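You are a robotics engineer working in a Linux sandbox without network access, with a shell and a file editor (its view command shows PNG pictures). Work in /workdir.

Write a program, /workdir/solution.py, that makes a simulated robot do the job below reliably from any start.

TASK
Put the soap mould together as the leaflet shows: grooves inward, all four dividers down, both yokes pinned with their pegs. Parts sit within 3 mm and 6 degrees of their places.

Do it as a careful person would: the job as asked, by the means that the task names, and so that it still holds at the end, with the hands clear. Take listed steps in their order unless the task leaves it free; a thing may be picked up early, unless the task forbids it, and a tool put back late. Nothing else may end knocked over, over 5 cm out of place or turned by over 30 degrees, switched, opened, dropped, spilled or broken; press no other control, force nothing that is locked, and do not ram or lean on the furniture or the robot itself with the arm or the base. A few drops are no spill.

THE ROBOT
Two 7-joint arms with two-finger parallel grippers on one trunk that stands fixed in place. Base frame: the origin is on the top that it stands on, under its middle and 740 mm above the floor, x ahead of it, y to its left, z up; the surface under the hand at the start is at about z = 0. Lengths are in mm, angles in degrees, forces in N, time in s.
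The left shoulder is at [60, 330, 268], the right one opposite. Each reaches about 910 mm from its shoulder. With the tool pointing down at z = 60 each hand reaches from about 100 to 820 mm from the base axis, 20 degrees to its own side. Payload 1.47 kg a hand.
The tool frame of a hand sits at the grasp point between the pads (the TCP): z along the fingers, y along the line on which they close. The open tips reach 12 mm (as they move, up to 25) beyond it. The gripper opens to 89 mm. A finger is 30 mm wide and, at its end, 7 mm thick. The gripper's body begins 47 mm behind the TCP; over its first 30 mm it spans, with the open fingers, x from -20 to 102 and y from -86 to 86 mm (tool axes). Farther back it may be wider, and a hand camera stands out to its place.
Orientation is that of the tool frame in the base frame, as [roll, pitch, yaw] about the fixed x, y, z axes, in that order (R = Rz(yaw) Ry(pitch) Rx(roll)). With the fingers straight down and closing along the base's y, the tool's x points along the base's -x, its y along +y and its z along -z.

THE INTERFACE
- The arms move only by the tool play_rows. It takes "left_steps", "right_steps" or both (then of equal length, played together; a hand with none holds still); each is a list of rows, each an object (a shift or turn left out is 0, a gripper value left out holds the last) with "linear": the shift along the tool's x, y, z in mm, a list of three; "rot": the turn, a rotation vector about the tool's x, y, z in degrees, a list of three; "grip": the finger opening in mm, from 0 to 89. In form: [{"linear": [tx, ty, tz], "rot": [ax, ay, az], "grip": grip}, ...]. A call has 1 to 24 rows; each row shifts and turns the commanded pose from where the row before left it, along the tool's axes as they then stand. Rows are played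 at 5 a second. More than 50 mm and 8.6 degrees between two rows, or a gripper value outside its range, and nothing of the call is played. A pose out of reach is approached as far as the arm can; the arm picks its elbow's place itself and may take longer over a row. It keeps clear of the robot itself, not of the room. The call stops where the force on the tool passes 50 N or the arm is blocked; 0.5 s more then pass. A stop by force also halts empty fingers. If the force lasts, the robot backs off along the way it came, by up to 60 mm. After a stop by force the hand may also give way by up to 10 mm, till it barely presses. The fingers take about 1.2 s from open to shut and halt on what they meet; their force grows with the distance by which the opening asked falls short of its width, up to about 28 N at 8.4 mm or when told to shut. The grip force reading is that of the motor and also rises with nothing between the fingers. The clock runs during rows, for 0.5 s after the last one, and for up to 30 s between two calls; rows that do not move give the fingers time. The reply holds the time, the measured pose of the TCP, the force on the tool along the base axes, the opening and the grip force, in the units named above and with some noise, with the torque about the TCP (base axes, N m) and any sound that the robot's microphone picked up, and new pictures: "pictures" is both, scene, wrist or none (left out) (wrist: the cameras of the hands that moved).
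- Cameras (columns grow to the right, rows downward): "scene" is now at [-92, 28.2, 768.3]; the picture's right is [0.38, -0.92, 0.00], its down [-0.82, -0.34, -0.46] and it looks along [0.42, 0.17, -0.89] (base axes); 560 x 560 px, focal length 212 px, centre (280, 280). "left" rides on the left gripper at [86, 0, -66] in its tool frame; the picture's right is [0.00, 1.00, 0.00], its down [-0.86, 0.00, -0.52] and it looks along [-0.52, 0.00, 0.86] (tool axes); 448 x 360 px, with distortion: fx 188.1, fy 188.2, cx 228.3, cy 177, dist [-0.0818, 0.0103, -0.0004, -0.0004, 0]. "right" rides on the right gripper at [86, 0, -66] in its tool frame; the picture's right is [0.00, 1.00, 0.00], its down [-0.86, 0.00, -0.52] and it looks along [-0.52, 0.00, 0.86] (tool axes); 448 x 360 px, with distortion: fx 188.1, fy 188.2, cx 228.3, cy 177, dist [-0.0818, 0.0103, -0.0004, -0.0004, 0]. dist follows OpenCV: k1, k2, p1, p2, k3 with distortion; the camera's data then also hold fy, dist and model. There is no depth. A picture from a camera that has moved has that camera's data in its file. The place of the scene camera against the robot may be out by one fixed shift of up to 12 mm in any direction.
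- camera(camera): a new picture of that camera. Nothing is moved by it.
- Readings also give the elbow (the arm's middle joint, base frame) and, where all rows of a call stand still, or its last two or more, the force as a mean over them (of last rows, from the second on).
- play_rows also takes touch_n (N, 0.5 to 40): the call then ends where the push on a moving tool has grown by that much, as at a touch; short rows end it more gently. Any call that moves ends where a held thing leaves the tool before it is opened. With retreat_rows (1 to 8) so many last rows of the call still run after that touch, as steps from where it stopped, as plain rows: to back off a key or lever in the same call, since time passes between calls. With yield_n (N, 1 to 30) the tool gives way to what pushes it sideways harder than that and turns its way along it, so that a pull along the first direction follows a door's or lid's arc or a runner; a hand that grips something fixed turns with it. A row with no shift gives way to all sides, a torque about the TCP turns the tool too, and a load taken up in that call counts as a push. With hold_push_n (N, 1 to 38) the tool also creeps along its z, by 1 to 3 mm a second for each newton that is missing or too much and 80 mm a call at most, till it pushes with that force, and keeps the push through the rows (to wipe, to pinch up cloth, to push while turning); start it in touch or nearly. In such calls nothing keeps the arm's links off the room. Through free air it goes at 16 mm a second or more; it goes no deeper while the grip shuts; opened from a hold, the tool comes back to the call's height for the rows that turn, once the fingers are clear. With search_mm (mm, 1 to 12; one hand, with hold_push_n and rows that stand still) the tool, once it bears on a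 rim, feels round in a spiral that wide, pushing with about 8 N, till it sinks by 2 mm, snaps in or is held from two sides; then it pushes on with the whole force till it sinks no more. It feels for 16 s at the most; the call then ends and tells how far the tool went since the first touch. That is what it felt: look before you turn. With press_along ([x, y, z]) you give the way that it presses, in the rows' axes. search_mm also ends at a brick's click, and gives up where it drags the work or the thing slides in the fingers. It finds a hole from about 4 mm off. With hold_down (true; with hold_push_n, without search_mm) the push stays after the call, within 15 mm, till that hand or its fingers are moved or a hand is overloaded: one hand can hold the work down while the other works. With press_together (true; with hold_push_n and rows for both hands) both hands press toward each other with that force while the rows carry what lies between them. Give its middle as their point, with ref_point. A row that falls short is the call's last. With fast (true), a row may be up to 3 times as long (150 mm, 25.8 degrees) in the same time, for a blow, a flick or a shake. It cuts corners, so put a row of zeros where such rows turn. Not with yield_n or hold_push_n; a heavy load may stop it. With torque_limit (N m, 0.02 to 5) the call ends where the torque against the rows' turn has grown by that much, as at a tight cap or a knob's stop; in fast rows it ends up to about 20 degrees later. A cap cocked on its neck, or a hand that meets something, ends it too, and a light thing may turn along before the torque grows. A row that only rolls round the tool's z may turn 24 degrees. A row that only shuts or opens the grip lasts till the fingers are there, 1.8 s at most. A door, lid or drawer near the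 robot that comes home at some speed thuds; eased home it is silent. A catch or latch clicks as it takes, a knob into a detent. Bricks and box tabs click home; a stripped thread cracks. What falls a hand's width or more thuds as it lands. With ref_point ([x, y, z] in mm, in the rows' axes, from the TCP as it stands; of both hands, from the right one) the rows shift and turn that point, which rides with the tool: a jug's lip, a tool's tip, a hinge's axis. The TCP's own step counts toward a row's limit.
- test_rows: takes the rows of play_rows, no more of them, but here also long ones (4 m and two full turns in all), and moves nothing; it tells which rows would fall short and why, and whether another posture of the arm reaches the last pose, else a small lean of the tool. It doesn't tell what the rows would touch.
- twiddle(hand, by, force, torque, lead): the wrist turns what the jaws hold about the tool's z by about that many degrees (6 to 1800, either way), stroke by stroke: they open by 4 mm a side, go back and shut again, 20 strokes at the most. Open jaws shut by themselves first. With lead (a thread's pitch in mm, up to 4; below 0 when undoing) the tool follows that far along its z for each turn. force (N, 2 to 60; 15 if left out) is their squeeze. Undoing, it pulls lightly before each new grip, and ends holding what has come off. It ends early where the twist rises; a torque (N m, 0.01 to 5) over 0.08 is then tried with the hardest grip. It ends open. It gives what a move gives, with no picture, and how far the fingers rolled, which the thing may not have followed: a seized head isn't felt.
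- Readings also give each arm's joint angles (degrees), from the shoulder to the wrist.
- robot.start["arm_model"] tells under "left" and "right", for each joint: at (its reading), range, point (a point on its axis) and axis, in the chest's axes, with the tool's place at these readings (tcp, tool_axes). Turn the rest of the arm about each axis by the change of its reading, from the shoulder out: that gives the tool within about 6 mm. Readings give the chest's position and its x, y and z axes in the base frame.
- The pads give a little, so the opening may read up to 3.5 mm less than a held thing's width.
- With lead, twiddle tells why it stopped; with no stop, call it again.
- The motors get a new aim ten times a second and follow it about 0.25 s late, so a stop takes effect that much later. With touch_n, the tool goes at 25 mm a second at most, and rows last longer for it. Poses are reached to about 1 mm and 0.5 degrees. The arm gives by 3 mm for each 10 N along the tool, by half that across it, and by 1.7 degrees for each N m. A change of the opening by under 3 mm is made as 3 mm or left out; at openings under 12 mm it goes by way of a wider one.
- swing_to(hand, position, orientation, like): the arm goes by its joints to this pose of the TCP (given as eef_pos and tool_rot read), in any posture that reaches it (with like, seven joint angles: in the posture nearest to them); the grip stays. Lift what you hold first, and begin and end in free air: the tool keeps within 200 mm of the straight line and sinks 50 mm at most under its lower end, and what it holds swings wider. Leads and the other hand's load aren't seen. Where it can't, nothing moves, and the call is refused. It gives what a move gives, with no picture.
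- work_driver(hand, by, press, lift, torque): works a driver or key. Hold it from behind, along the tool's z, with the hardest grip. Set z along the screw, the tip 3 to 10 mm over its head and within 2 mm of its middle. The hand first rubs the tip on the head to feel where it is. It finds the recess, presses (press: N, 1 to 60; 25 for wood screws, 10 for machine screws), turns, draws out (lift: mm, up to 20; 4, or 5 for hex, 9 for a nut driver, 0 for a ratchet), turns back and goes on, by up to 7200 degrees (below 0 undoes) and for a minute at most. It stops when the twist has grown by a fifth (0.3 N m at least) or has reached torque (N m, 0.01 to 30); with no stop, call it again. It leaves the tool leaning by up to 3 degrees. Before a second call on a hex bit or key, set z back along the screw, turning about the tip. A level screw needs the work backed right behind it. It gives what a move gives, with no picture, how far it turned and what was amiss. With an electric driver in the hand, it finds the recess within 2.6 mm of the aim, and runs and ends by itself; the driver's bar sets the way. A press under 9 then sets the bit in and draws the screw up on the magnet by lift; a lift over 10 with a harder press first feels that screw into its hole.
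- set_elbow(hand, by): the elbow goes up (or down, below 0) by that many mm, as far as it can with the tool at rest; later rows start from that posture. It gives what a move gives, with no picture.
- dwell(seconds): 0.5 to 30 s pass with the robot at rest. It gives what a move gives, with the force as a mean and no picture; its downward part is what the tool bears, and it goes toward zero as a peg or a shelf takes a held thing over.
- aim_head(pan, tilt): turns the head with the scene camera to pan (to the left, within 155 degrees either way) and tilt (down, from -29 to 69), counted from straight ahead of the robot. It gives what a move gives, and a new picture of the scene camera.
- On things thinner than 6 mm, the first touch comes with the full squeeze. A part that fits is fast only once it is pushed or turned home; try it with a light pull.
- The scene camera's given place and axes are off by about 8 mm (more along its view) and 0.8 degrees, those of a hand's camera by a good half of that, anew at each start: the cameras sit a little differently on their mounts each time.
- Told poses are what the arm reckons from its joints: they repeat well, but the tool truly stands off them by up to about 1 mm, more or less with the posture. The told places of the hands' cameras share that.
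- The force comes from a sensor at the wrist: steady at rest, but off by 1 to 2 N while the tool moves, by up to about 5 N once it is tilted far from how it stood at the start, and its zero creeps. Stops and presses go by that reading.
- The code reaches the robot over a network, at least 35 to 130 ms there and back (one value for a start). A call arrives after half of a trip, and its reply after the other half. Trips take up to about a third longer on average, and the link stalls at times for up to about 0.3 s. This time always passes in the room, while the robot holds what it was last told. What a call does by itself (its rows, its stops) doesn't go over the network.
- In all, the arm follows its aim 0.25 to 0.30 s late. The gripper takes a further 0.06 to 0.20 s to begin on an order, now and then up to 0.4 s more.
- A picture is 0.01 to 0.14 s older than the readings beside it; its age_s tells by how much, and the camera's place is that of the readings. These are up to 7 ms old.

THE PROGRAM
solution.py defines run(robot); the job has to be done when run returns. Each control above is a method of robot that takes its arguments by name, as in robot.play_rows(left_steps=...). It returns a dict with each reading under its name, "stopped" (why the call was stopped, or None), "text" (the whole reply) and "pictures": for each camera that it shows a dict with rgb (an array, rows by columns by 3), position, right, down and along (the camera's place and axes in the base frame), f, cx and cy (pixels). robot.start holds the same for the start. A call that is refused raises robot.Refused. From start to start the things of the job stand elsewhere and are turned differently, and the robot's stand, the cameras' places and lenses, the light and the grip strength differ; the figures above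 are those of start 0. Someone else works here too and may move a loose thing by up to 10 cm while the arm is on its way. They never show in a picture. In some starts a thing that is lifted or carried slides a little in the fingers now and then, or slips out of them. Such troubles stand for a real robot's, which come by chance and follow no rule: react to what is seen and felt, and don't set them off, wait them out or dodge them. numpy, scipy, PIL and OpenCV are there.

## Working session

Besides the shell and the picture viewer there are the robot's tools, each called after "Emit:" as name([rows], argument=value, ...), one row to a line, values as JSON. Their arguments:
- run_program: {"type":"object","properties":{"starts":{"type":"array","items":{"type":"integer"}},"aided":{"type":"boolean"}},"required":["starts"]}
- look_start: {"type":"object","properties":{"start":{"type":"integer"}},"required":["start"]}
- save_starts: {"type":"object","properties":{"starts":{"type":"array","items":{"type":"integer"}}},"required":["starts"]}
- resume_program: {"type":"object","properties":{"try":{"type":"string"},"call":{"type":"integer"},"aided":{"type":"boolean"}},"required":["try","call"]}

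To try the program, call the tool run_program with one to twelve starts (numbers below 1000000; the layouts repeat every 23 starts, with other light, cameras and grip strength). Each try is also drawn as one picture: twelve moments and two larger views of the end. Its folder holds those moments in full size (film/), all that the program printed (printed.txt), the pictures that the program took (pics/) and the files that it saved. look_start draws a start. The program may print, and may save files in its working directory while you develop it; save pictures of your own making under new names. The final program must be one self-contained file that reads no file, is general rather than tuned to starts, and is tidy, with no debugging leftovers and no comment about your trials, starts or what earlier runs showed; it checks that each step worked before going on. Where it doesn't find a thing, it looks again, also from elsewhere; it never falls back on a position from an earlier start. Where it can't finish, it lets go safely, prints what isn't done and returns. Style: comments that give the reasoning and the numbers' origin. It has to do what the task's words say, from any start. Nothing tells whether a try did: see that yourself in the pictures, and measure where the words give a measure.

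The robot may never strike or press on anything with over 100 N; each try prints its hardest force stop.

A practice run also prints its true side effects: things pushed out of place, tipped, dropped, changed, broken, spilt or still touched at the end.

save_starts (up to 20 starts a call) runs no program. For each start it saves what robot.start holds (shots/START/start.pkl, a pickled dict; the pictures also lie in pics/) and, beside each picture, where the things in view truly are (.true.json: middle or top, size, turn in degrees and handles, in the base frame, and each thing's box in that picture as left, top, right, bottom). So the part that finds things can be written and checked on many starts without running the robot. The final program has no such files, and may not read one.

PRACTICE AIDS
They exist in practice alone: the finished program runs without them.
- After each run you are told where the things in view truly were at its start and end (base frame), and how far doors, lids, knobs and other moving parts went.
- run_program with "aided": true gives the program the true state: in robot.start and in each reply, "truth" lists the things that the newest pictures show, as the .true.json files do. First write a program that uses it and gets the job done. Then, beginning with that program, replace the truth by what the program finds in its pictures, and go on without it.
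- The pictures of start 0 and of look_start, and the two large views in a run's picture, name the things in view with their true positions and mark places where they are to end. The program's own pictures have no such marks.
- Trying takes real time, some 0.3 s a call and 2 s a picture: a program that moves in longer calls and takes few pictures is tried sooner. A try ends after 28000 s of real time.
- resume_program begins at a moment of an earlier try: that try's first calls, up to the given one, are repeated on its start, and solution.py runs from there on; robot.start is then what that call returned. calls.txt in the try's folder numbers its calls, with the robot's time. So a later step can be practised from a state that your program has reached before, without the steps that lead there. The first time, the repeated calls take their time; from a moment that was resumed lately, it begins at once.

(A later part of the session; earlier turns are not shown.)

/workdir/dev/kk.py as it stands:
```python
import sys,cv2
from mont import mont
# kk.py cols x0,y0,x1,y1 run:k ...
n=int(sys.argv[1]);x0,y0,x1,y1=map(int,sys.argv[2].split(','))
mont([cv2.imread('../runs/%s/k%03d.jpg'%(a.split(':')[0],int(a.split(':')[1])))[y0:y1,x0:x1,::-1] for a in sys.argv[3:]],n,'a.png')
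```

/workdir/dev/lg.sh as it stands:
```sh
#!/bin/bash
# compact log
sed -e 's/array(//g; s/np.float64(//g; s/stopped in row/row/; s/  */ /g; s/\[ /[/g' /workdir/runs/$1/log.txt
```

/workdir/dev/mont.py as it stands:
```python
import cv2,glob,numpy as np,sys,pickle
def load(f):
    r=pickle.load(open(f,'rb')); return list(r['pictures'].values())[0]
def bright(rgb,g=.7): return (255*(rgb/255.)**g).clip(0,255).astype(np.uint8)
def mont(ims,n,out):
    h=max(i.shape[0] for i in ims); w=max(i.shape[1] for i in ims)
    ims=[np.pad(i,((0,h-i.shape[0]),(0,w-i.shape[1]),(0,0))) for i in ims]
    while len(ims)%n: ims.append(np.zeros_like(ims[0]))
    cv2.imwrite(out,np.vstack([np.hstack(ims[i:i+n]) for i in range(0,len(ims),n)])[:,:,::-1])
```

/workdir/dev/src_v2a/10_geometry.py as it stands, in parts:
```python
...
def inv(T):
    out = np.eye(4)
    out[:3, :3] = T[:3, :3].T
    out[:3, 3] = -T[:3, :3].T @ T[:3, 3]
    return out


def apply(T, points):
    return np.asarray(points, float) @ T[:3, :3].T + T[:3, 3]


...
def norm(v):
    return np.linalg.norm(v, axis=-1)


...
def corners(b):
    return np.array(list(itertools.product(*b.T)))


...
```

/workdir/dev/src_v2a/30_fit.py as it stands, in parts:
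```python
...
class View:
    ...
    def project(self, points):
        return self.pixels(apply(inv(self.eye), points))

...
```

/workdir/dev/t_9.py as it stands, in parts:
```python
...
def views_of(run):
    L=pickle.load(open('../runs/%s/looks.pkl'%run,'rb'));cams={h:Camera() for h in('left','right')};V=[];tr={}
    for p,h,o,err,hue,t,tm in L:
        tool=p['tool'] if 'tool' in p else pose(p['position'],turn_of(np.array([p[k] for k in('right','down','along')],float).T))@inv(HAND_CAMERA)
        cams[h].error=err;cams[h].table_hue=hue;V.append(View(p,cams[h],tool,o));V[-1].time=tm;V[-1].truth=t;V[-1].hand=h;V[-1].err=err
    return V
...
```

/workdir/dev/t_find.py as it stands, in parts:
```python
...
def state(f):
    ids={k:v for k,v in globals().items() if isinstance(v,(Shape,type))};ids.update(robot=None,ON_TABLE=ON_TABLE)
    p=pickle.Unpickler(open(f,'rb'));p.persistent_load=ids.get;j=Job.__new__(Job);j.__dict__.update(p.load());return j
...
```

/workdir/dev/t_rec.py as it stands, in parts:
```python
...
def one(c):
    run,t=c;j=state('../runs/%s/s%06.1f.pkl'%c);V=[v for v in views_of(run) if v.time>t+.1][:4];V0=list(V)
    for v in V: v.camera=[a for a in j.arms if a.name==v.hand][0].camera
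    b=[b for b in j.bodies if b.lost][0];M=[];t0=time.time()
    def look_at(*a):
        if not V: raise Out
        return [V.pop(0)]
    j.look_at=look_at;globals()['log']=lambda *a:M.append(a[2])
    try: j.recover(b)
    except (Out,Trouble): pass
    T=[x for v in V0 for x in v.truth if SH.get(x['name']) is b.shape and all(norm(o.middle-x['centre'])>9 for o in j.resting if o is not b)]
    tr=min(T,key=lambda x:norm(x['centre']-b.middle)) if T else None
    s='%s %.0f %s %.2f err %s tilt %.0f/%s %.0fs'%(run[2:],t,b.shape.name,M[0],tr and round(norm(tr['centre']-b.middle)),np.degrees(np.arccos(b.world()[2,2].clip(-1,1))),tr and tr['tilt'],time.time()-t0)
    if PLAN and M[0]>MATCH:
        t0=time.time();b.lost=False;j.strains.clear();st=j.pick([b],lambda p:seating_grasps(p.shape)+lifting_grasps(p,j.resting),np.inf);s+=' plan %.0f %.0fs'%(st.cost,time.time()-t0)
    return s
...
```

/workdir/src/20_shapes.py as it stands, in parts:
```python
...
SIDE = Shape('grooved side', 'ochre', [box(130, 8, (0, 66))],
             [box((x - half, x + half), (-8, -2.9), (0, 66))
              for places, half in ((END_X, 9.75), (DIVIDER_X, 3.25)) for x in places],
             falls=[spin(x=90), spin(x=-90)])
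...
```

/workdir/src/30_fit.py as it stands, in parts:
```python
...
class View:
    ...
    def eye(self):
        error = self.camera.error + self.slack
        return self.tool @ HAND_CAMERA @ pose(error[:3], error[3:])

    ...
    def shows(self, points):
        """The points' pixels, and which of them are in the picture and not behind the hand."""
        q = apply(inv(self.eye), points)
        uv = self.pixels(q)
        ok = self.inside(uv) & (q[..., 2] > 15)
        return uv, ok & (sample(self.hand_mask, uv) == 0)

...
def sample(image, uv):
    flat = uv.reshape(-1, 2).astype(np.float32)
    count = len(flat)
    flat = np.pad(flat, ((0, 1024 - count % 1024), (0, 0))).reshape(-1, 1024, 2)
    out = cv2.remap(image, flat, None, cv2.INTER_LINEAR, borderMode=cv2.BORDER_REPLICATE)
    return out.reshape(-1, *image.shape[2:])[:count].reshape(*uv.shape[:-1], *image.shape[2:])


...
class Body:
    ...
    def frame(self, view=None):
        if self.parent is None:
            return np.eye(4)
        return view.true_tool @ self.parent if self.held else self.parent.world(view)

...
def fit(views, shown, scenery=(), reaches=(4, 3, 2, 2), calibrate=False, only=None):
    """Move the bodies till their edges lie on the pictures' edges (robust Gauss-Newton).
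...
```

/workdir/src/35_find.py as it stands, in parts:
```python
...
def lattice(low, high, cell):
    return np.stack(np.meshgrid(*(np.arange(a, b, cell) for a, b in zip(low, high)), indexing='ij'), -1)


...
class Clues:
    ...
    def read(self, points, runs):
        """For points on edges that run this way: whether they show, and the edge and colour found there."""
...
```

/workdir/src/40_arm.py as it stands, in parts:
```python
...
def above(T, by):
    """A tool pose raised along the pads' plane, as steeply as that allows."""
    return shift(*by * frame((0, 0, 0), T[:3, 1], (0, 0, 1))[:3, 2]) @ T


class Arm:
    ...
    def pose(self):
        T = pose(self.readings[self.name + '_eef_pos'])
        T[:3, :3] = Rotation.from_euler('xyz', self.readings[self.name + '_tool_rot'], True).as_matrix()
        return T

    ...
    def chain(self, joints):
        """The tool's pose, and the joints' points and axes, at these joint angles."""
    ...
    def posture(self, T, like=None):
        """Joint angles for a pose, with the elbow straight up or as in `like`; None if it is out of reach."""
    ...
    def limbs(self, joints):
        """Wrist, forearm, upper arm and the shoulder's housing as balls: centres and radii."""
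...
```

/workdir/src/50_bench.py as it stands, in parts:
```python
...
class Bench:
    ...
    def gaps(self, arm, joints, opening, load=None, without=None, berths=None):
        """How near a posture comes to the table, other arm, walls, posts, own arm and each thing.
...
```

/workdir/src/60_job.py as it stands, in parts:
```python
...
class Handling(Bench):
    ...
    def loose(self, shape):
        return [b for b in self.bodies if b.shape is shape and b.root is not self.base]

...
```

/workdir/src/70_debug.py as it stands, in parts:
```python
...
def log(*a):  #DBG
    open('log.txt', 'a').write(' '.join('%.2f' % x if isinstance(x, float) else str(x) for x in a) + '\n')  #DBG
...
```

```bash
cd /workdir/dev; cat t_9.py | head -30; python kk.py 2 100,0,800,600 027_start8:2 027_start8:3 027_start8:6 027_start8:8
```

```text
exec(open("env.py").read())
View.project=lambda s,p:s.pixels(apply(inv(s.eye),p))
def views_of(run):
    L=pickle.load(open('../runs/%s/looks.pkl'%run,'rb'));cams={h:Camera() for h in('left','right')};V=[];tr={}
    for p,h,o,err,hue,t,tm in L:
        tool=p['tool'] if 'tool' in p else pose(p['position'],turn_of(np.array([p[k] for k in('right','down','along')],float).T))@inv(HAND_CAMERA)
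        cams[h].error=err;cams[h].table_hue=hue;V.append(View(p,cams[h],tool,o));V[-1].time=tm;V[-1].truth=t;V[-1].hand=h;V[-1].err=err
    return V
if __name__=='__main__': pass
```

View /workdir/dev/a.png

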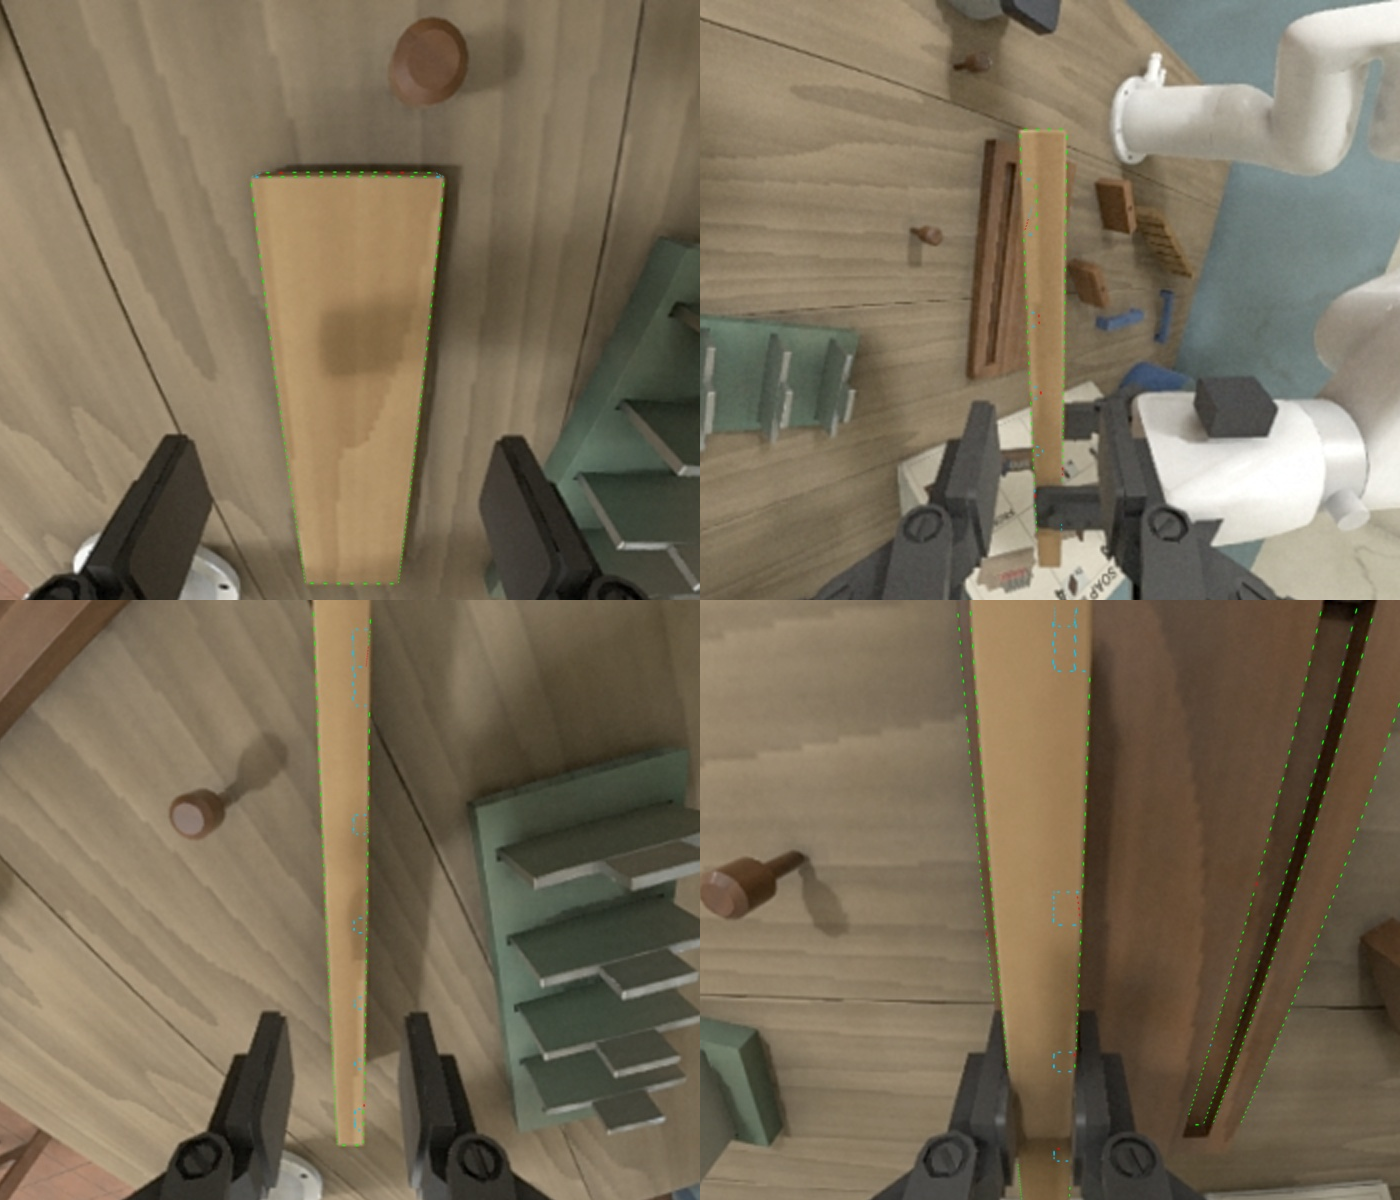

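```bash
cd /workdir/dev; grep -n "find grooved" ../runs/027_start*/log.txt | awk -F: '$2>20' | sed 's/  */ /g' | cut -c9-150; cat env.py; sed -n 1,30p t_find.py
```

```text
027_start12/log.txt:33:find grooved side 0.85 [278.7 531.7 79.16] -92.87 [ 0.1 -0.01 -0.99] 4
027_start12/log.txt:60:find grooved side 0.79 [198.47 220.32 7.89] -97.53 [-0. 1. -0.] 4
027_start14/log.txt:45:find grooved side 0.87 [148.38 554.16 7.96] 59.14 [0. 1. 0.] 4
027_start15/log.txt:27:find grooved side 0.75 [ 258.99 -266.75 -0.01] -99.69 [-0. 0. 1.] 4
027_start16/log.txt:63:find grooved side 0.52 [338.84 268.19 69.08] 80.41 [-0.35 -0.93 0.05] 4
027_start16/log.txt:64:find grooved side 0.84 [344.85 304.18 54.82] 80.58 [-0.36 -0.93 0.06] 6
027_start17/log.txt:30:find grooved side 0.85 [148.63 154.65 -0.07] 84.93 [0. 0. 1.] 4
027_start17/log.txt:55:find grooved side 0.88 [167.7 159.9 7.89] 84.97 [-0. 1. -0.] 4
027_start2/log.txt:29:find grooved side 0.94 [294.48 243.46 20.87] -92.60 [ 0.1 1. -0.01] 4
027_start2/log.txt:53:find grooved side 0.58 [285.38 19.14 14.09] -88.08 [ 0.02 -0.01 1. ] 4
027_start2/log.txt:54:find grooved side 0.67 [285.39 19.08 14.97] -88.13 [ 0.02 -0.01 1. ] 6
027_start21/log.txt:43:find grooved side 0.89 [182.95 -90.37 7.94] -110.67 [ 0. 1. -0.] 4
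027_start4/log.txt:43:find grooved side 0.88 [ 258.19 -321.61 22.98] 98.49 [-0.03 -0.99 -0.17] 4
027_start4/log.txt:196:find grooved side 0.76 [205.37 19.12 14.4 ] 85.12 [ 0.03 -0. 1. ] 4
027_start5/log.txt:28:find grooved side 0.86 [154.02 528.07 8.04] 84.55 [-0. 1. 0.] 4
027_start6/log.txt:28:find grooved side 0.91 [ 257.28 -341.27 11.29] 79.39 [0.03 0.98 0.19] 4
027_start6/log.txt:36:find grooved side 0.90 [ 257.08 -341.08 11.19] 79.41 [0.03 0.98 0.19] 4
027_start6/log.txt:44:find grooved side 0.90 [ 257.21 -340.95 11.21] 79.41 [0.03 0.98 0.19] 4
027_start6/log.txt:75:find grooved side 0.76 [215.75 369.12 0.07] 88.15 [-0. 0. 1.] 4
027_start8/log.txt:27:find grooved side 0.78 [ 194.21 -191.64 7.99] 83.67 [-0. 1. 0.] 4
027_start8/log.txt:175:find grooved side 0.82 [ 251.24 -103.29 8.08] -123.05 [-0. 1. 0.] 4
import glob,pickle,time,sys,os
for f in sorted(glob.glob('/workdir/src/*.py')): exec(compile(open(f).read(),f,'exec'))
from mont import bright,mont,load
np.set_printoptions(precision=2,suppress=True,linewidth=160)
SH={'mould base':BASE,'grooved side':SIDE,'end block':END,'blue yoke':YOKE,'divider':DIVIDER,'divider holder':HOLDER,'locking peg':PEG}
def true_bodies(truth):
    B=[]
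    for t in truth:
        if t['name'] in SH and not t['tilt']:
            y=t['yaw']+(90 if t['name'] in('end block','blue yoke','divider') else 0)
            B.append(Body(SH[t['name']],pose(t['centre'][:2]+[t['foot_top_z'][0]],(0,0,y)),(.5,.5,.05,.02,.02,.5)))
    return B
def draw(view,traces,s=3):
    im=cv2.resize(bright(view.rgb),None,fx=s,fy=s,interpolation=cv2.INTER_CUBIC)
    for e in traces:
        if e.view is not view: continue
        r,q=e.residual();uv=view.pixels(q)
        for p,sp,rr,w in zip(uv,e.span,r,e.weight):
            c=(0,255,0) if abs(rr)<.7 else (255,0,0)
            if w<.1:c=(0,200,255)
            a=((p-sp*.15+.5)*s-.5)*16;b=((p+sp*.15+.5)*s-.5)*16
            cv2.line(im,tuple(a.astype(int).tolist()),tuple(b.astype(int).tolist()),c,1,cv2.LINE_AA,4)
    return im
def survey_of(d):
    log,tr=pickle.load(open(d+'/survey.pkl','rb'))
    cams={h:Camera() for h in('left','right')}
    return [View(p,cams[c],c) for c,p in log if c!='scene'],tr,cams
exec(open("t_9.py").read().split("if __name__")[0])
class J: pass
_G=Grasp
class Grasp(_G):
    def __new__(c,*a): return _G.__new__(c,*(a if len(a)==5 else (*a[:3],a[2]+18,a[3])))
def state(f):
    ids={k:v for k,v in globals().items() if isinstance(v,(Shape,type))};ids.update(robot=None,ON_TABLE=ON_TABLE)
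    p=pickle.Unpickler(open(f,'rb'));p.persistent_load=ids.get;j=Job.__new__(Job);j.__dict__.update(p.load());return j
def one(a):
    run,f=a;j=state(f);V=views_of(run);shape,was,n,k=j.dropped;V=V[n-k:n]
    b=Body(shape,was,ON_TABLE);B=j.bodies+[b];t=time.time();ch=Chart(V,j.room,was[:2,3],260)
    m=search(ch,b,B,[],True);fl=turn_hole_up(V,b);T=b.T;t1=time.time()-t;t=time.time();out=[]
    c=apply(T,shape.bounds.mean(0));tr=min((x for x in V[0].truth+V[1].truth if SH.get(x['name']) is shape),key=lambda x:norm(x['centre']-c))
    im=draw(V[0],trace(V[0],[b],B,2),2)
    for P in tumbles(V,shape,j.bodies,was[:2,3],60):
        b.put(P,FALLEN);mm=settle(V,b,B);out.append('%.2f/%.0f'%(mm,norm(apply(b.T,shape.bounds.mean(0))-tr['centre'])))
    print(run[4:],shape.name,'%.2f'%m,c-tr['centre'],'up',T[2,:3],tr['tilt'],fl,'%.0fs'%t1,'| part.',*out,'%.0fs'%(time.time()-t),flush=True)
    uv=np.clip(V[0].project(c)*2,150,(746,570)).astype(int)
    return im[uv[1]-150:uv[1]+150,uv[0]-150:uv[0]+150]
if __name__=='__main__':
  from multiprocessing import Pool
  cv2.setNumThreads(0)
  mont(Pool(2).map(one,[(r,f) for r in sys.argv[1:] for f in sorted(glob.glob('../runs/%s/s*.pkl'%r))],1),6,'a.png')
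```

```bash
cd /workdir/dev; cat > t_gr.py <<'E'
exec(open("t_find.py").read().split("def one")[0])
# rectified faces of standing sides in close views, averaged
out=[]
for run in ('027_start14','027_start5','027_start15','027_start17','027_start3'):
    fs=sorted(glob.glob('../runs/%s/s*.pkl'%run));j=state(fs[0]);V=views_of(run)
    for v in V: v.camera=[a for a in j.arms if a.name==v.hand][0].camera
    for b in j.loose(SIDE):
        best=[]
        for v in V[:12]:
            e=apply(inv(b.T),v.eye[:3,3]);best.append((-e[1]/norm(e)**2*v.shows(apply(b.T,corners(SIDE.bounds)))[1].all(),v))
        s,v=max(best,key=lambda x:x[0])
        g=lattice((-10,-140),(76,140),1/3.)[::-1];P=np.stack([g[...,1],np.full(g.shape[:2],-8),g[...,0]],-1)
        im=bright(sample(v.rgb,v.project(apply(b.T,P))))
        for z in (0,9,66): cv2.line(im,(0,int((76-z)*3)),(20,int((76-z)*3)),(255,0,0))
        out.append((s,im))
mont([im for s,im in sorted(out,key=lambda o:-o[0])[:4]],2,'a.png')
E
OMP_NUM_THREADS=1 python t_gr.py
```

```text
(no output)
```

View /workdir/dev/a.png

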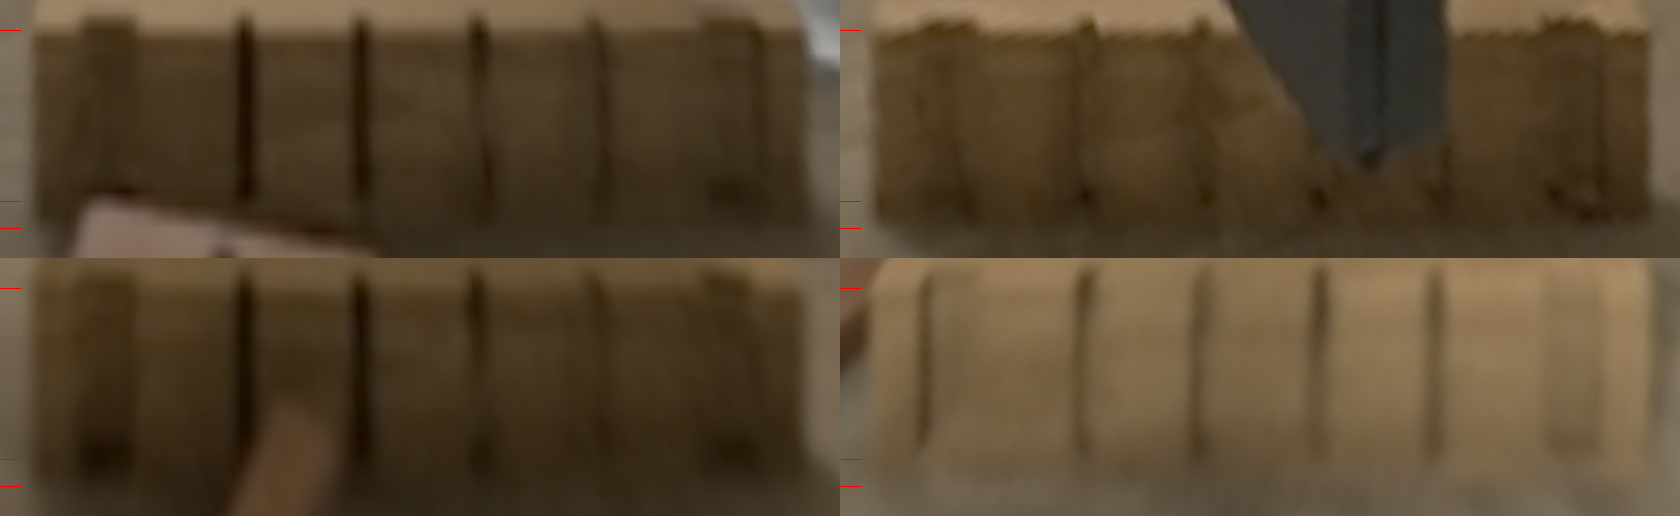

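```bash
cd /workdir/dev; cat > t_gr2.py <<'E'
exec(open("t_find.py").read().split("def one")[0])
import re
def side_cases():
    for d in sorted(glob.glob('../runs/027_*')):
        run=d[8:];txt=open(d+'/log.txt').read().split('\n@')[1:]
        for a,b in zip(txt,txt[1:]):
            if 'find grooved' in a:
                t0,t1=float(a.split()[0]),float(b.split()[0]);j0=state(d+'/s%06.1f.pkl'%t0);j=state(d+'/s%06.1f.pkl'%t1)
                k=[i for i,x in enumerate(j0.bodies) if x.lost][0];V=views_of(run)
                for v in V: v.camera=[a for a in j.arms if a.name==v.hand][0].camera
                yield run,t0,j,j.bodies[k],[v for v in V if t0<v.time<=t1+.1],[v for v in V if v.time>t1+.1][0]
if __name__=='__main__':
  out=[]
  for run,t0,j,b,V,c in side_cases():
    if abs(b.T[2,2])>.5: continue
    fit([c],[b],j.resting,(3,2),only=b)
    g=lattice((-10,-140),(76,140),1/2.5)[::-1];P=np.stack([g[...,1],np.full(g.shape[:2],8*np.sign(b.T[2,1])),g[...,0]],-1)
    im=bright(sample(c.rgb,c.project(apply(b.T,P))));cv2.putText(im,'%s %.0f %s'%(run[4:],t0,'down' if b.T[2,1]>0 else 'up'),(5,15),0,.5,(255,255,0))
    out.append(im)
  mont(out,2,'a.png')
E
OMP_NUM_THREADS=1 python t_gr2.py
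```

```text
(no output)
```

View /workdir/dev/a.png

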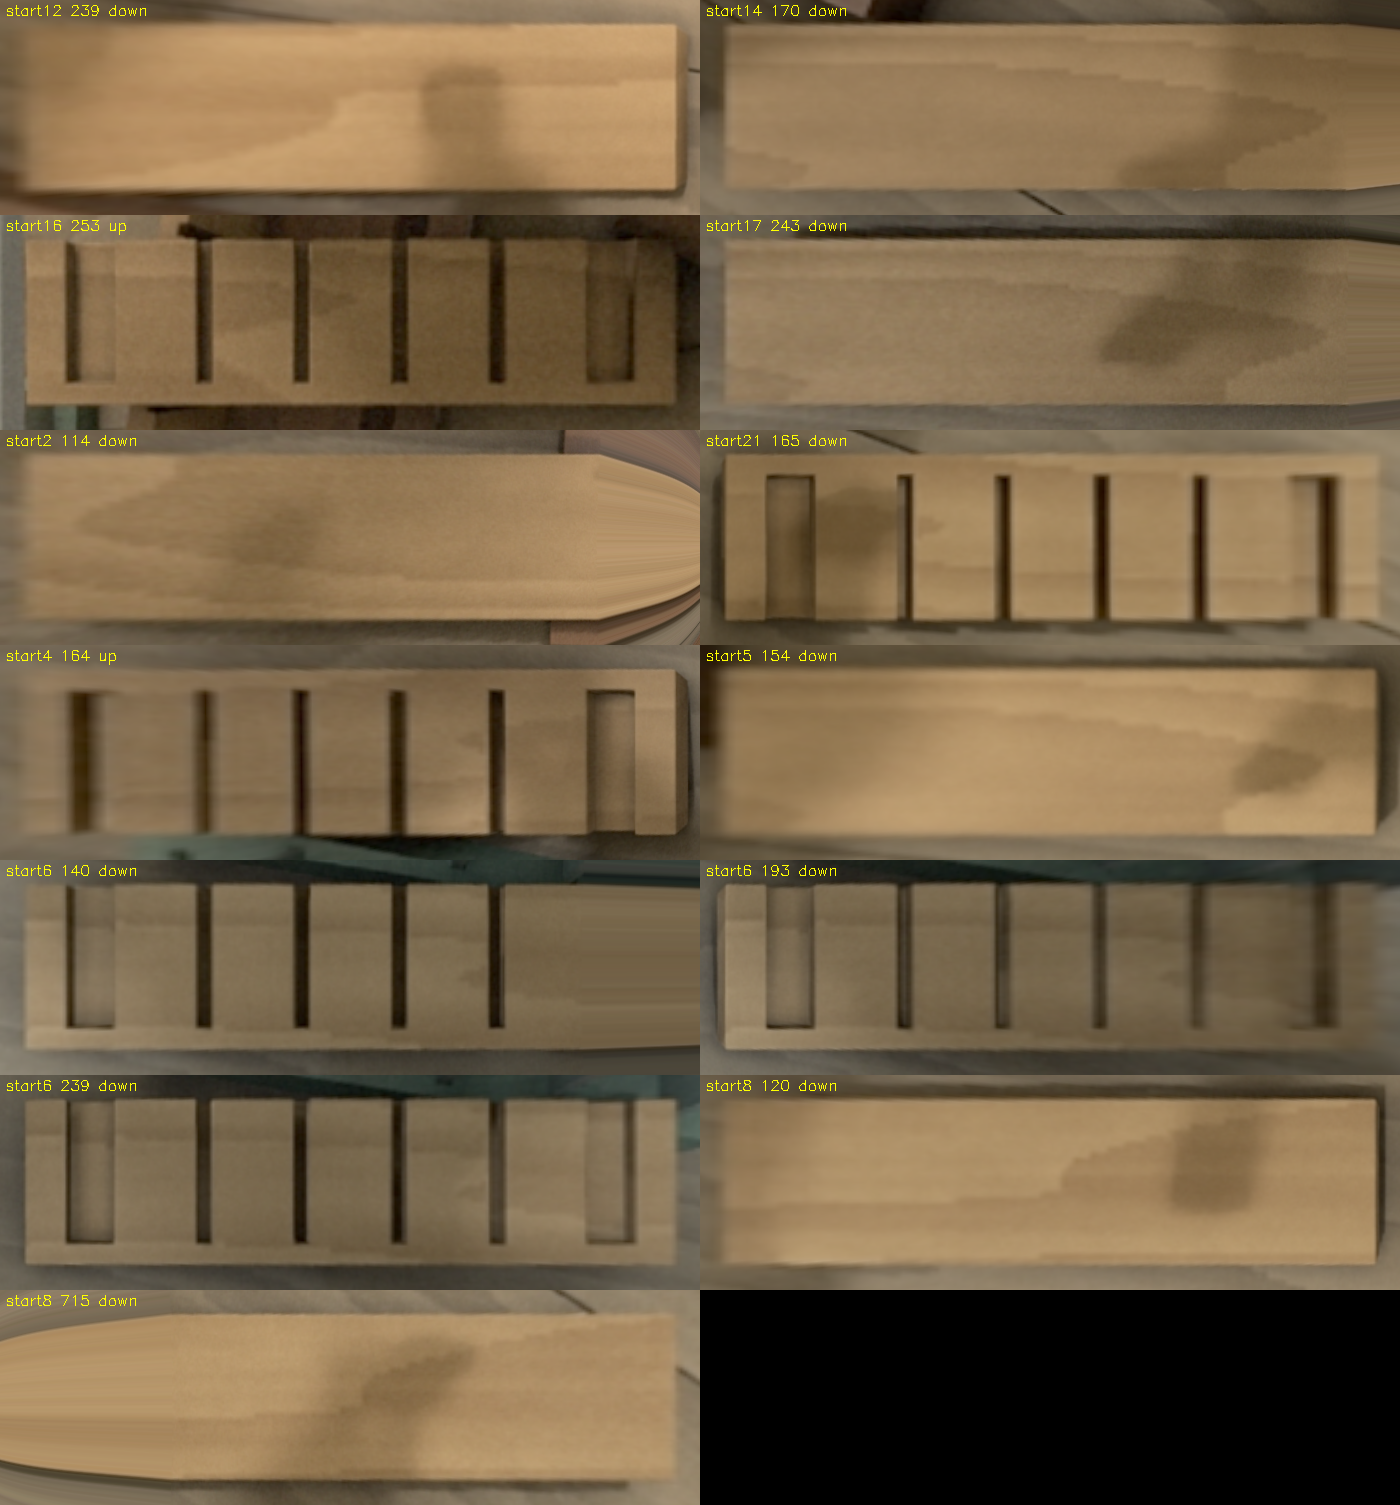

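```bash
cd /workdir; for r in 17; do bash dev/lg.sh 027_start$r | awk '/^room/{r=1} r' | grep -B6 -A3 "stopped on its way" | cut -c1-420; done; echo ---4; bash dev/lg.sh 027_start4 | grep -B3 -A3 "stopped on its way" | cut -c1-320; echo ---8; bash dev/lg.sh 027_start8 | grep -B3 -A3 "stopped on its way" | cut -c1-320; grep -c REFUSED runs/027*/log.txt | grep -v ":0"; grep -h REFUSED runs/027*/log.txt | cut -c1-420 | head
```

```text
room [-80. -906.] [760. 534.] [[3.21, -3.55, 17.04, 0.1 , -0.1 , -0.47]), [-1.47, -0.22, 5.13, 0.29, -0.04, -0.2 ])]
DROPS {5: 'lift', 8: 'lift', 11: 'way', 9: 'lift', 1: 'lift', 10: 'way', 2: 'way', 0: 'lift'}
@65.4
plan grooved side 2.13 ('left', 'take', [163.16, 146.91, 67.99]), [-0.01, 0.26, -0.97]), -88.57616619710878)) 1s
TROUBLE the left arm was stopped on its way: stopped (left hand): the arm was blocked; the commanded pose is now the measured one
@100.8
plan grooved side 2.56 ('left', 'take', [163.16, 146.91, 67.99]), [-0.01, 0.26, -0.97]), 91.42383380289122)) 0s
check grooved side 0.92 [0.12 0.01 0.08 -0.01 -0. 0.07]
--
DROP lift grooved side [149.71 160.59 171.53]
TROUBLE the grooved side has slipped out of the fingers
@243.2
find grooved side 0.88 [167.7 159.9 7.89] 84.97 [-0. 1. -0.] 4
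@279.1
plan grooved side 42.88 ('left', 'take', [205.19, 209.49, 22.86]), [0.02, 0.26, -0.97]), 84.96501696799646)) 9s
TROUBLE the left arm was stopped on its way: stopped (left hand): the arm was blocked (forearm on something outside); the commanded pose is now the measured one
@301.0
plan grooved side 47.19 ('right', 'take', [200.57, 157. , 19.99]), [-0., 0., -1.]), 84.96528498111738)) 18s
check grooved side 0.96 [0.33 -0.47 0. 0. -0. -0.08]
---4
TROUBLE the grooved side did not go down
@462.7
plan grooved side 27.37 ('right', 'put_down', [450.47, -39.49, 65.21]), [-0., -0., -1.]), -90.07261898608537)) 1s
TROUBLE the right arm was stopped on its way: it fell short of its aim
@464.9
plan grooved side 27.58 ('right', 'put_down', [450.67, -439.79, 65.21]), [-0., 0., -1.]), -120.07261898608536)) 1s
put [-0.17 -0.61 -1.61 0.14 0.23 0.07] [-0.9 0.3 1.7]
---8
TROUBLE the grooved side did not go down
@998.1
plan grooved side 30.20 ('right', 'put_down', [323.64, -60.57, 64.03]), [0., -0., -1.]), 29.880792715014486)) 8s
TROUBLE the right arm was stopped on its way: it fell short of its aim
@1007.6
plan grooved side 30.48 ('right', 'put_down', [416.36, -459.43, 64.03]), [-0., 0., -1.]), -150.1192072849855)) 11s
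put [0.54 -0.17 -0.43 0.04 -0.33 0.12] [-0.4 0.9 0.1]
--
TROUBLE the grooved side did not go down
@1075.7
plan grooved side 30.47 ('right', 'put_down', [409.22, 0.21, 64.29]), [-0., -0., -1.]), 179.95459670859034)) 7s
TROUBLE the right arm was stopped on its way: it fell short of its aim
@1084.3
plan grooved side 30.73 ('right', 'put_down', [323.86, -60.2 , 64.29]), [0., -0., -1.]), -150.04540329140966)) 16s
put [0.44 0. -0.39 -0.05 0.31 0.05] [-0.1 0.7 1.8]
runs/027_start15/log.txt:1
runs/027_start17/log.txt:2
runs/027_start3/log.txt:1
REFUSED right [  87.8  -42.8    2.9  105.5 -169.1  -94.7  120.9] [117.24 -57.19   0.   140.63   0.    96.56 -92.76] it found no way there; nothing moved
REFUSED right [  89.4  -22.4  -28.6  151.5   25.7   -4.1 -159.7] [ 71.52 -21.39 -14.3  151.84  64.34   3.95 -17.42] it found no way there; nothing moved
REFUSED right [ 60.  -20.4  -3.4 150.7  71.5   7.5 -22.5] [ 54.02 -20.32   0.   152.06 105.12  11.81 123.19] it found no way there; nothing moved
REFUSED right [  63.3   48.2    3.1   50.5  -17.1   77.9 -102. ] [56.19 16.65  0.85 94.69 26.45 56.32 -7.69] it found no way there; nothing moved
```

```bash
cd /workdir; awk '$2+0>=62 && $2+0<=103' runs/027_start17/calls.txt; awk '$2+0>=275 && $2+0<=303' runs/027_start17/calls.txt; ls runs/027_start17 | grep -v "^k\|^s[0-9]"; cat runs/027_start17/printed.txt | head -20; ls runs/027_start17/film
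```

```text
36 63.8 s swing_to
37 65.4 s play_rows
38 65.5 s camera
39 97.3 s swing_to
40 98.9 s swing_to
41 100.8 s swing_to
142 275.0 s swing_to
143 277.5 s swing_to
144 279.1 s play_rows
145 279.2 s camera
146 292.0 s swing_to
147 294.5 s swing_to
148 296.5 s swing_to
149 301.0 s swing_to
calls.txt
film
film.png
log.txt
looks.pkl
pics
printed.txt
solution.py
Trying again: the left arm was stopped on its way: stopped (left hand): the arm was blocked; the commanded pose is now the measured one.
Trying again: the grooved side has slipped out of the fingers.
Trying again: the grooved side has slipped out of the fingers.
Trying again: the left arm was stopped on its way: stopped (left hand): the arm was blocked (forearm on something outside); the commanded pose is now the measured one.
Trying again: the end block does not show where it was.
Trying again: the end block has slipped out of the fingers.
Trying again: the divider has slipped out of the fingers.
Trying again: the divider has slipped out of the fingers.
Trying again: the divider does not show where it was.
Trying again: the yoke has slipped out of the fingers.
Trying again: the yoke has slipped out of the fingers.
Trying again: the peg has slipped out of the fingers.
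Trying again: the peg has slipped out of the fingers.
The mould is put together.
00_0s.png
01_49s.png
02_120s.png
03_194s.png
04_270s.png
05_436s.png
06_615s.png
07_888s.png
08_1040s.png
09_1280s.png
10_1530s.png
11_1882s.png
```

```bash
cd /workdir/dev; cat > t_blk.py <<'E'
exec(open("t_find.py").read().split("def one")[0])
globals()['log']=lambda *a:None
for a in sys.argv[1:]:
    run,t0,t1,h=a.split(':');j0,j=[state('../runs/%s/s%06.1f.pkl'%(run,float(t))) for t in (t0,t1)]
    for x in (j0,j): print([q.joints for q in x.arms])
    arm=j.arms[h=='r'];print('tcp',arm.pose[:3,3],arm.pose[:3,2],'walls',j.room.walls,'gaps',j.gaps(arm,arm.joints,arm.opening,arm.load)[:9]);print(arm.chain(arm.joints)[1][[1,3,5]].round(), arm.readings[arm.name+'_elbow']);print(j.arms[0].readings['text'][:600])
E
OMP_NUM_THREADS=1 python t_blk.py 027_start17:65.4:100.8:l 027_start17:279.1:301.0:l 027_start4:462.7:464.9:r 027_start8:998.1:1007.6:r
```

```text
[array([-8.8, -7.9, -0.9, 97.2, -0.3, 90.6,  0.4]), array([-66.4,  -4.8,  -4.4, 103.9,  -0.4,  80.9,  49.2])]
[array([ 65.2, -41.1,   1.8, 152.5,  -4.9,  82.7, -21. ]), array([-77.4,  -7.9,  -2.2,  97.2,  -0.6,  90.6,   0.5])]
tcp [162.2 147.4 214. ] [ 0.    0.26 -0.96] walls [785. 559.] gaps [197.97 249.24  18.72  72.07 288.07 103.21  92.9  349.85 302.35]
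[[ 60. 330. 268.]
 [ -6. 468. 523.]
 [133. 150. 470.]] [-5.9, 468.0, 522.9]
time: 100.8
left_eef_pos: [162.2, 147.4, 214.0]
left_tool_rot: [-179.6, 15.3, -88.6]
left_ft_force: [0.2, -0.1, -0.6]
left_wrist_torque: [0.02, 0.04, -0.01]
left_gripper_width: 88.8
left_finger_force: 0.0
left_joint angles: [65.2, -41.1, 1.8, 152.5, -4.9, 82.7, -21.0]
left_elbow: [-5.9, 468.0, 522.9]
right_eef_pos: [134.5, -753.1, 400.2]
right_tool_rot: [179.7, -0.1, -80.1]
right_ft_force: [0.1, -0.1, -0.2]
right_wrist_torque: [0.0, 0.02, -0.01]
right_gripper_width: 88.8
right_finger_force: 0.1
right_joint angles: [-77.4, -7.9, -2.2, 97.2, -0.6, 90.6, 0.5]
right_elbow: [60.8, -342.1, 564.9]
th
[array([-8.3, -7.9, -1.4, 97.2, -0.1, 90.5,  0.3]), array([67.7, 26. ,  1.3, 80.3, -0.5, 73.8, 39. ])]
[array([ 38.5, -45.9,   6.1, 150.9,  -6. ,  84. , 121. ]), array([-78.8,  -7.7,  -1. ,  96.8,  -0.1,  91. ,   0.3])]
tcp [235.2 204.9 242.4] [ 0.    0.24 -0.97] walls [785. 559.] gaps [225.23 361.82  52.99 170.7  388.55  55.98  58.74 325.3  208.49]
[[ 60. 330. 268.]
 [-80. 434. 509.]
 [179. 197. 495.]] [-80.0, 433.9, 509.0]
time: 301.0
left_eef_pos: [235.2, 204.9, 242.4]
left_tool_rot: [-177.2, -13.5, 77.2]
left_ft_force: [0.0, 0.1, -0.2]
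left_wrist_torque: [-0.03, -0.01, -0.01]
left_gripper_width: 88.8
left_finger_force: 0.0
left_joint angles: [38.5, -45.9, 6.1, 150.9, -6.0, 84.0, 121.0]
left_elbow: [-80.0, 433.9, 509.0]
right_eef_pos: [135.3, -752.8, 401.0]
right_tool_rot: [-180.0, 0.2, -80.0]
right_ft_force: [0.3, 0.1, 0.2]
right_wrist_torque: [-0.02, 0.03, 0.0]
right_gripper_width: 88.8
right_finger_force: 0.0
right_joint angles: [-78.8, -7.7, -1.0, 96.8, -0.1, 91.0, 0.3]
right_elbow: [62.1, -342.9, 565.0]
th
[array([-9.1, -7.6, -0.8, 96.9, -0.1, 90.8,  0.2]), array([ 62.5,  -4.5,   5.3, 146.6,   0.7,  37.9, 160.8])]
[array([-9.1, -7.6, -0.8, 96.9, -0.1, 90.8,  0.2]), array([ 65.5, -16.7,   2. , 137.3,   0.7,  59.6, 160.6])]
tcp [202.3  17.8 209.1] [-0. -0. -1.] walls [785. 757.] gaps [143.8  102.56 524.99  85.88 161.7  181.48 186.1  342.24 406.35]
[[  60. -330.  268.]
 [  44. -360.  564.]
 [ 173.  -52.  456.]] [44.1, -360.2, 564.0]
time: 464.9
left_eef_pos: [483.7, 404.5, 400.3]
left_tool_rot: [180.0, 0.1, 10.0]
left_ft_force: [0.3, 0.3, 0.5]
left_wrist_torque: [-0.03, 0.05, 0.0]
left_gripper_width: 28.3
left_finger_force: 0.0
left_joint angles: [-9.1, -7.6, -0.8, 96.9, -0.1, 90.8, 0.2]
left_elbow: [73.0, 333.1, 564.9]
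right_eef_pos: [202.3, 17.8, 209.1]
right_tool_rot: [179.9, -0.1, -93.5]
right_ft_force: [-0.5, -0.2, -1.7]
right_wrist_torque: [0.02, -0.07, 0.0]
right_gripper_width: 16.1
right_finger_force: 28.1
right_joint angles: [65.5, -16.7, 2.0, 137.3, 0.7, 59.6, 160.6]
right_elbow: [44.1, -360.2, 564.0]
right join
[array([-58.1,  -7.6,  -1.7,  96.9,  -0.2,  90.8,   0.3]), array([ 57.3,  28. ,   2.6, 102.2,  -1.8,  49.9,  60.3])]
[array([-58.1,  -7.6,  -1.7,  96.9,  -0.2,  90.8,   0.3]), array([56.9, 20.1,  3.3, 94.2, -1.4, 65.8, 60.2])]
tcp [348.  161.4 208. ] [ 0. -0. -1.] walls [785. 859.] gaps [143.87  69.92 332.79 115.54 130.88 426.7  322.09 160.43 305.29]
[[  60. -330.  268.]
 [ 139. -203.  525.]
 [ 310.   96.  455.]] [140.2, -203.0, 525.0]
time: 1007.6
left_eef_pos: [275.7, 702.3, 400.1]
left_tool_rot: [-180.0, 0.1, 60.0]
left_ft_force: [0.0, -0.8, -0.3]
left_wrist_torque: [0.13, -0.01, 0.01]
left_gripper_width: 28.5
left_finger_force: 0.1
left_joint angles: [-58.1, -7.6, -1.7, 96.9, -0.2, 90.8, 0.3]
left_elbow: [66.0, 342.1, 565.1]
right_eef_pos: [348.0, 161.4, 208.0]
right_tool_rot: [179.8, -0.1, 0.4]
right_ft_force: [0.2, 0.8, -1.1]
right_wrist_torque: [-0.11, 0.01, 0.0]
right_gripper_width: 16.1
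right_finger_force: 27.9
right_joint angles: [56.9, 20.1, 3.3, 94.2, -1.4, 65.8, 60.2]
right_elbow: [140.2, -203.0, 525.0]
right jo
```

View /workdir/runs/027_start17/film/04_270s.png

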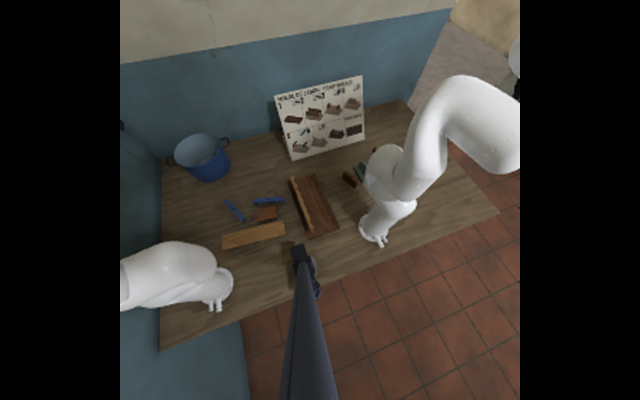

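```bash
cd /workdir/dev; cat > t_ax.py <<'E'
exec(open("t_find.py").read().split("def one")[0])
j=state('../runs/027_start17/s0301.0.pkl')
for a in j.arms:
    q=np.array([0,0,0,90,0,90,0.]);T,p,ax=a.chain(q);print(a.name);print(p.round());print(ax.round(2));print(a.limbs(q)[0][-2:],a.limits.T)
E
OMP_NUM_THREADS=1 python t_ax.py; cat t_self.py | head -20
```

```text
left
[[ 60. 330. 268.]
 [ 60. 330. 268.]
 [ 60. 330. 561.]
 [113. 330. 561.]
 [455. 330. 639.]
 [455. 330. 639.]
 [531. 330. 542.]]
[[ 0.  0. -1.]
 [-0.  1.  0.]
 [ 0. -0. -1.]
 [-0.  1.  0.]
 [-1. -0.  0.]
 [-0.  1.  0.]
 [ 0.  0.  1.]]
[[ 60.   270.   268.  ]
 [ 75.76 270.   355.92]] [[-175. -116. -175.   -3. -175.  -95. -175.]
 [ 175.  118.  175.  181.  175.  178.  175.]]
right
[[  60. -330.  268.]
 [  60. -330.  268.]
 [  60. -330.  561.]
 [ 113. -330.  561.]
 [ 455. -330.  638.]
 [ 455. -330.  638.]
 [ 531. -330.  541.]]
[[ 0.  0.  1.]
 [ 0.  1.  0.]
 [ 0. -0.  1.]
 [-0.  1.  0.]
 [ 1.  0. -0.]
 [-0.  1. -0.]
 [-0. -0. -1.]]
[[  60.   -270.    268.  ]
 [  75.77 -269.99  355.9 ]] [[-175. -116. -175.   -3. -175.  -95. -175.]
 [ 175.  118.  175.  181.  175.  178.  175.]]
import re
def run(robot):
    j=Job(robot)
    for a in j.arms: a.move(a.raised(a.aim,380))
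    for a in j.arms: a.swing(a.posture(upright((440,a.side*380,380),180)))
    def test(a,Ts):
        rows=[];T0=a.aim
        for T in Ts:
            st=inv(T0)@T;T0=T;rows.append({'linear':st[:3,3].tolist(),'rot':turn_of(st).tolist()})
        t=robot.test_rows(**{a.name+'_steps':rows})['text']
        m=re.search(r'row (\d): (.*?); short by ([\d.]+)',t)
        return (int(m[1]),m[2][-9:],float(m[3])) if m else (0,'',0)
    a=j.arms[1];o=j.other(a)
    at=apply(spin(z=70),(430,0,0))+(60,330,380)
    o.swing(o.posture(upright(at,250)))
    for op in(89,30):
        a.grip(op)
        for b in(-75,-30):
          for h,lean in((0,0),(45,0),(90,0),(180,0),(90,30),(90,-30),(0,30),(0,-30)):
            u=apply(spin(z=b),(1,0,0));out=[]
```

```bash
cd /workdir/dev; cat > t_sh.py <<'E'
exec(open("t_find.py").read().split("def one")[0])
globals()['log']=lambda *a:None
j=state('../runs/027_start6/s0158.5.pkl');a=j.arms[1]
for at,z,yaw in(([274.64, -408.19, 31.63], [0.23, 0.22, -0.95], 81.9),([274.37, -407.97, 32.03], [0.23, 0.22, -0.95], -98.07),([287.23, -341.84, 32.05], [0.13, -0.29, -0.95], -103.77)):
    z=np.array(z)/norm(z);x=np.array([np.cos(np.radians(yaw)),np.sin(np.radians(yaw)),0]);x[2]=-(x@z)/z[2];x/=norm(x)
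    T=frame(at,np.cross(z,x),z)
    for h in (0,30,70):
        q=a.posture(above(T,h));print(h,q,j.gaps(a,q,84)[:7])
E
OMP_NUM_THREADS=1 python t_sh.py; cd ..; for r in 3 12; do bash dev/lg.sh 027_start$r | tail -42 | cut -c1-170 | grep -v "^ k0" | tail -$((r==3?32:14)); done
```

```text
0 [ -25.46  -22.15    0.    178.93   47.73   23.67 -150.07] [  5.6  392.69 432.16 163.71 454.93  54.94  93.28]
 base 0.84 [-0.43 0.58 0.04]
 regard 0.52 [-0.17 -0.19 -6.34 -0.05 0. -0.04]
 base 0.59 [-0.1 0.18 0.05]
 push 0.00
 down None [0. -0.1 0.3] 0.69
 placed end block 0.94 [104.74 -0.12 20.09] [0.03 0.22 0.4 ] height 0.53
@247.5
plan end block 2.02 ('left', 'take', [404.91, 262.11, 57.47]), [-0., 0., -1.]), -78.61009791350186)) 1s
check end block 0.88 [-0.29 -0.75 0.05 0. 0. 0.01]
grip 18.00 [-0.5 -0.5 0.3] [0.13 -0.28 0.34 -0.23 0.06 -0.21]
DROP lift end block [404.67 261.18 139.92]
TROUBLE the end block has slipped out of the fingers
@269.9
find end block 0.83 [454.25 295.96 9.01] -99.25 [-0. 1. -0.] 4
@304.7
plan end block 36.29 ('left', 'take', [426.36, 300.5 , 14.93]), [0., 0., -1.]), -9.250131614924337)) 6s
check end block 0.74 [-0.25 0.13 0.01 -0. -0.01 -0.04]
TROUBLE the end block does not stand as it did
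@316.1
plan end block 39.35 ('right', 'take', [422.56, 301.23, 18.47]), [0.26, -0.04, -0.97]), 170.711339204291)) 11s
check end block 0.62 [1.7 0.06 -0.03 0. 0.01 -0.17]
feel row 11 (r [-0.58 0.25 -2.14 0.01 0.07 -0.21] 1.93
grip 83.60 [0.4 0.6 -0.2] [-0.88 0.15 0.56 0.01 0.07 -0.21]
@353.1
plan end block 31.59 ('right', 'hand_over', [329.8 , 83.46, 274.23]), [-0.02, 0.77, -0.63]), -92.4479542534393)) 1s
REFUSED right [63.3 48.2 3.1 50.5 -17.1 77.9 -102. ] [56.19 16.65 0.85 94.69 26.45 56.32 -7.69] it found no way there; nothing moved
over 0.35 [1.59 0.53 8.11 0.17 -0.09 -0.09] None k015
TROUBLE the end block was not handed over: its hole is at the other side
@380.0
plan end block inf None 1s
FAILED no arm can get at the end block
GIVE UP no arm can get at the end block
@499.4
plan end block 8.41 ('left', 'take', [134.17, 464.48, 61.54]), [-0.5 , -0.04, -0.87]), 4.597094976091218)) 1s
check end block 0.74 [0.12 -0.86 -0.02 0. 0. 0.11]
grip 18.10 [0.3 -0.7 -0.3] [0.19 -0.11 -0.33 -0.2 0.08 -0. ]
@522.1
plan end block 0.72 ('left', 'insert', [292.8 , 419.67, 81.22]), [-0.5 , -0.03, -0.87]), 2.931171902211655)) 0s
DROP way end block [211.98 441.29 215. ]
TROUBLE the end block has slipped out of the fingers
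@529.2
find end block 0.66 [61.42 417.13 56.44] 6.45 [0. -0. -1.] 4
@545.4
plan end block inf None 3s
FAILED no arm can get at the end block
GIVE UP no arm can get at the end blockTraceback (most recent call last):
  File "/workdir/dev/t_sh.py", line 8, in <module>
    q=a.posture(above(T,h));print(h,q,j.gaps(a,q,84)[:7])
                                      ~~~~~~^^^^^^^^
  File "/workdir/src/50_bench.py", line 59, in gaps
    hand, points, radii = self.bulk(arm, joints, opening, load)
                          ~~~~~~~~~^^^^^^^^^^^^^^^^^^^^^^^^^^^^
  File "/workdir/src/50_bench.py", line 77, in bulk
    tool = arm.chain(joints)[0]
           ~~~~~~~~~^^^^^^^^
  File "/workdir/src/40_arm.py", line 60, in chain
    for point, axis, change in zip(self.points, self.axes, joints - self.zero):
                                                           ~~~~~~~^~~~~~~~~~~
TypeError: unsupported operand type(s) for -: 'NoneType' and 'float'
```

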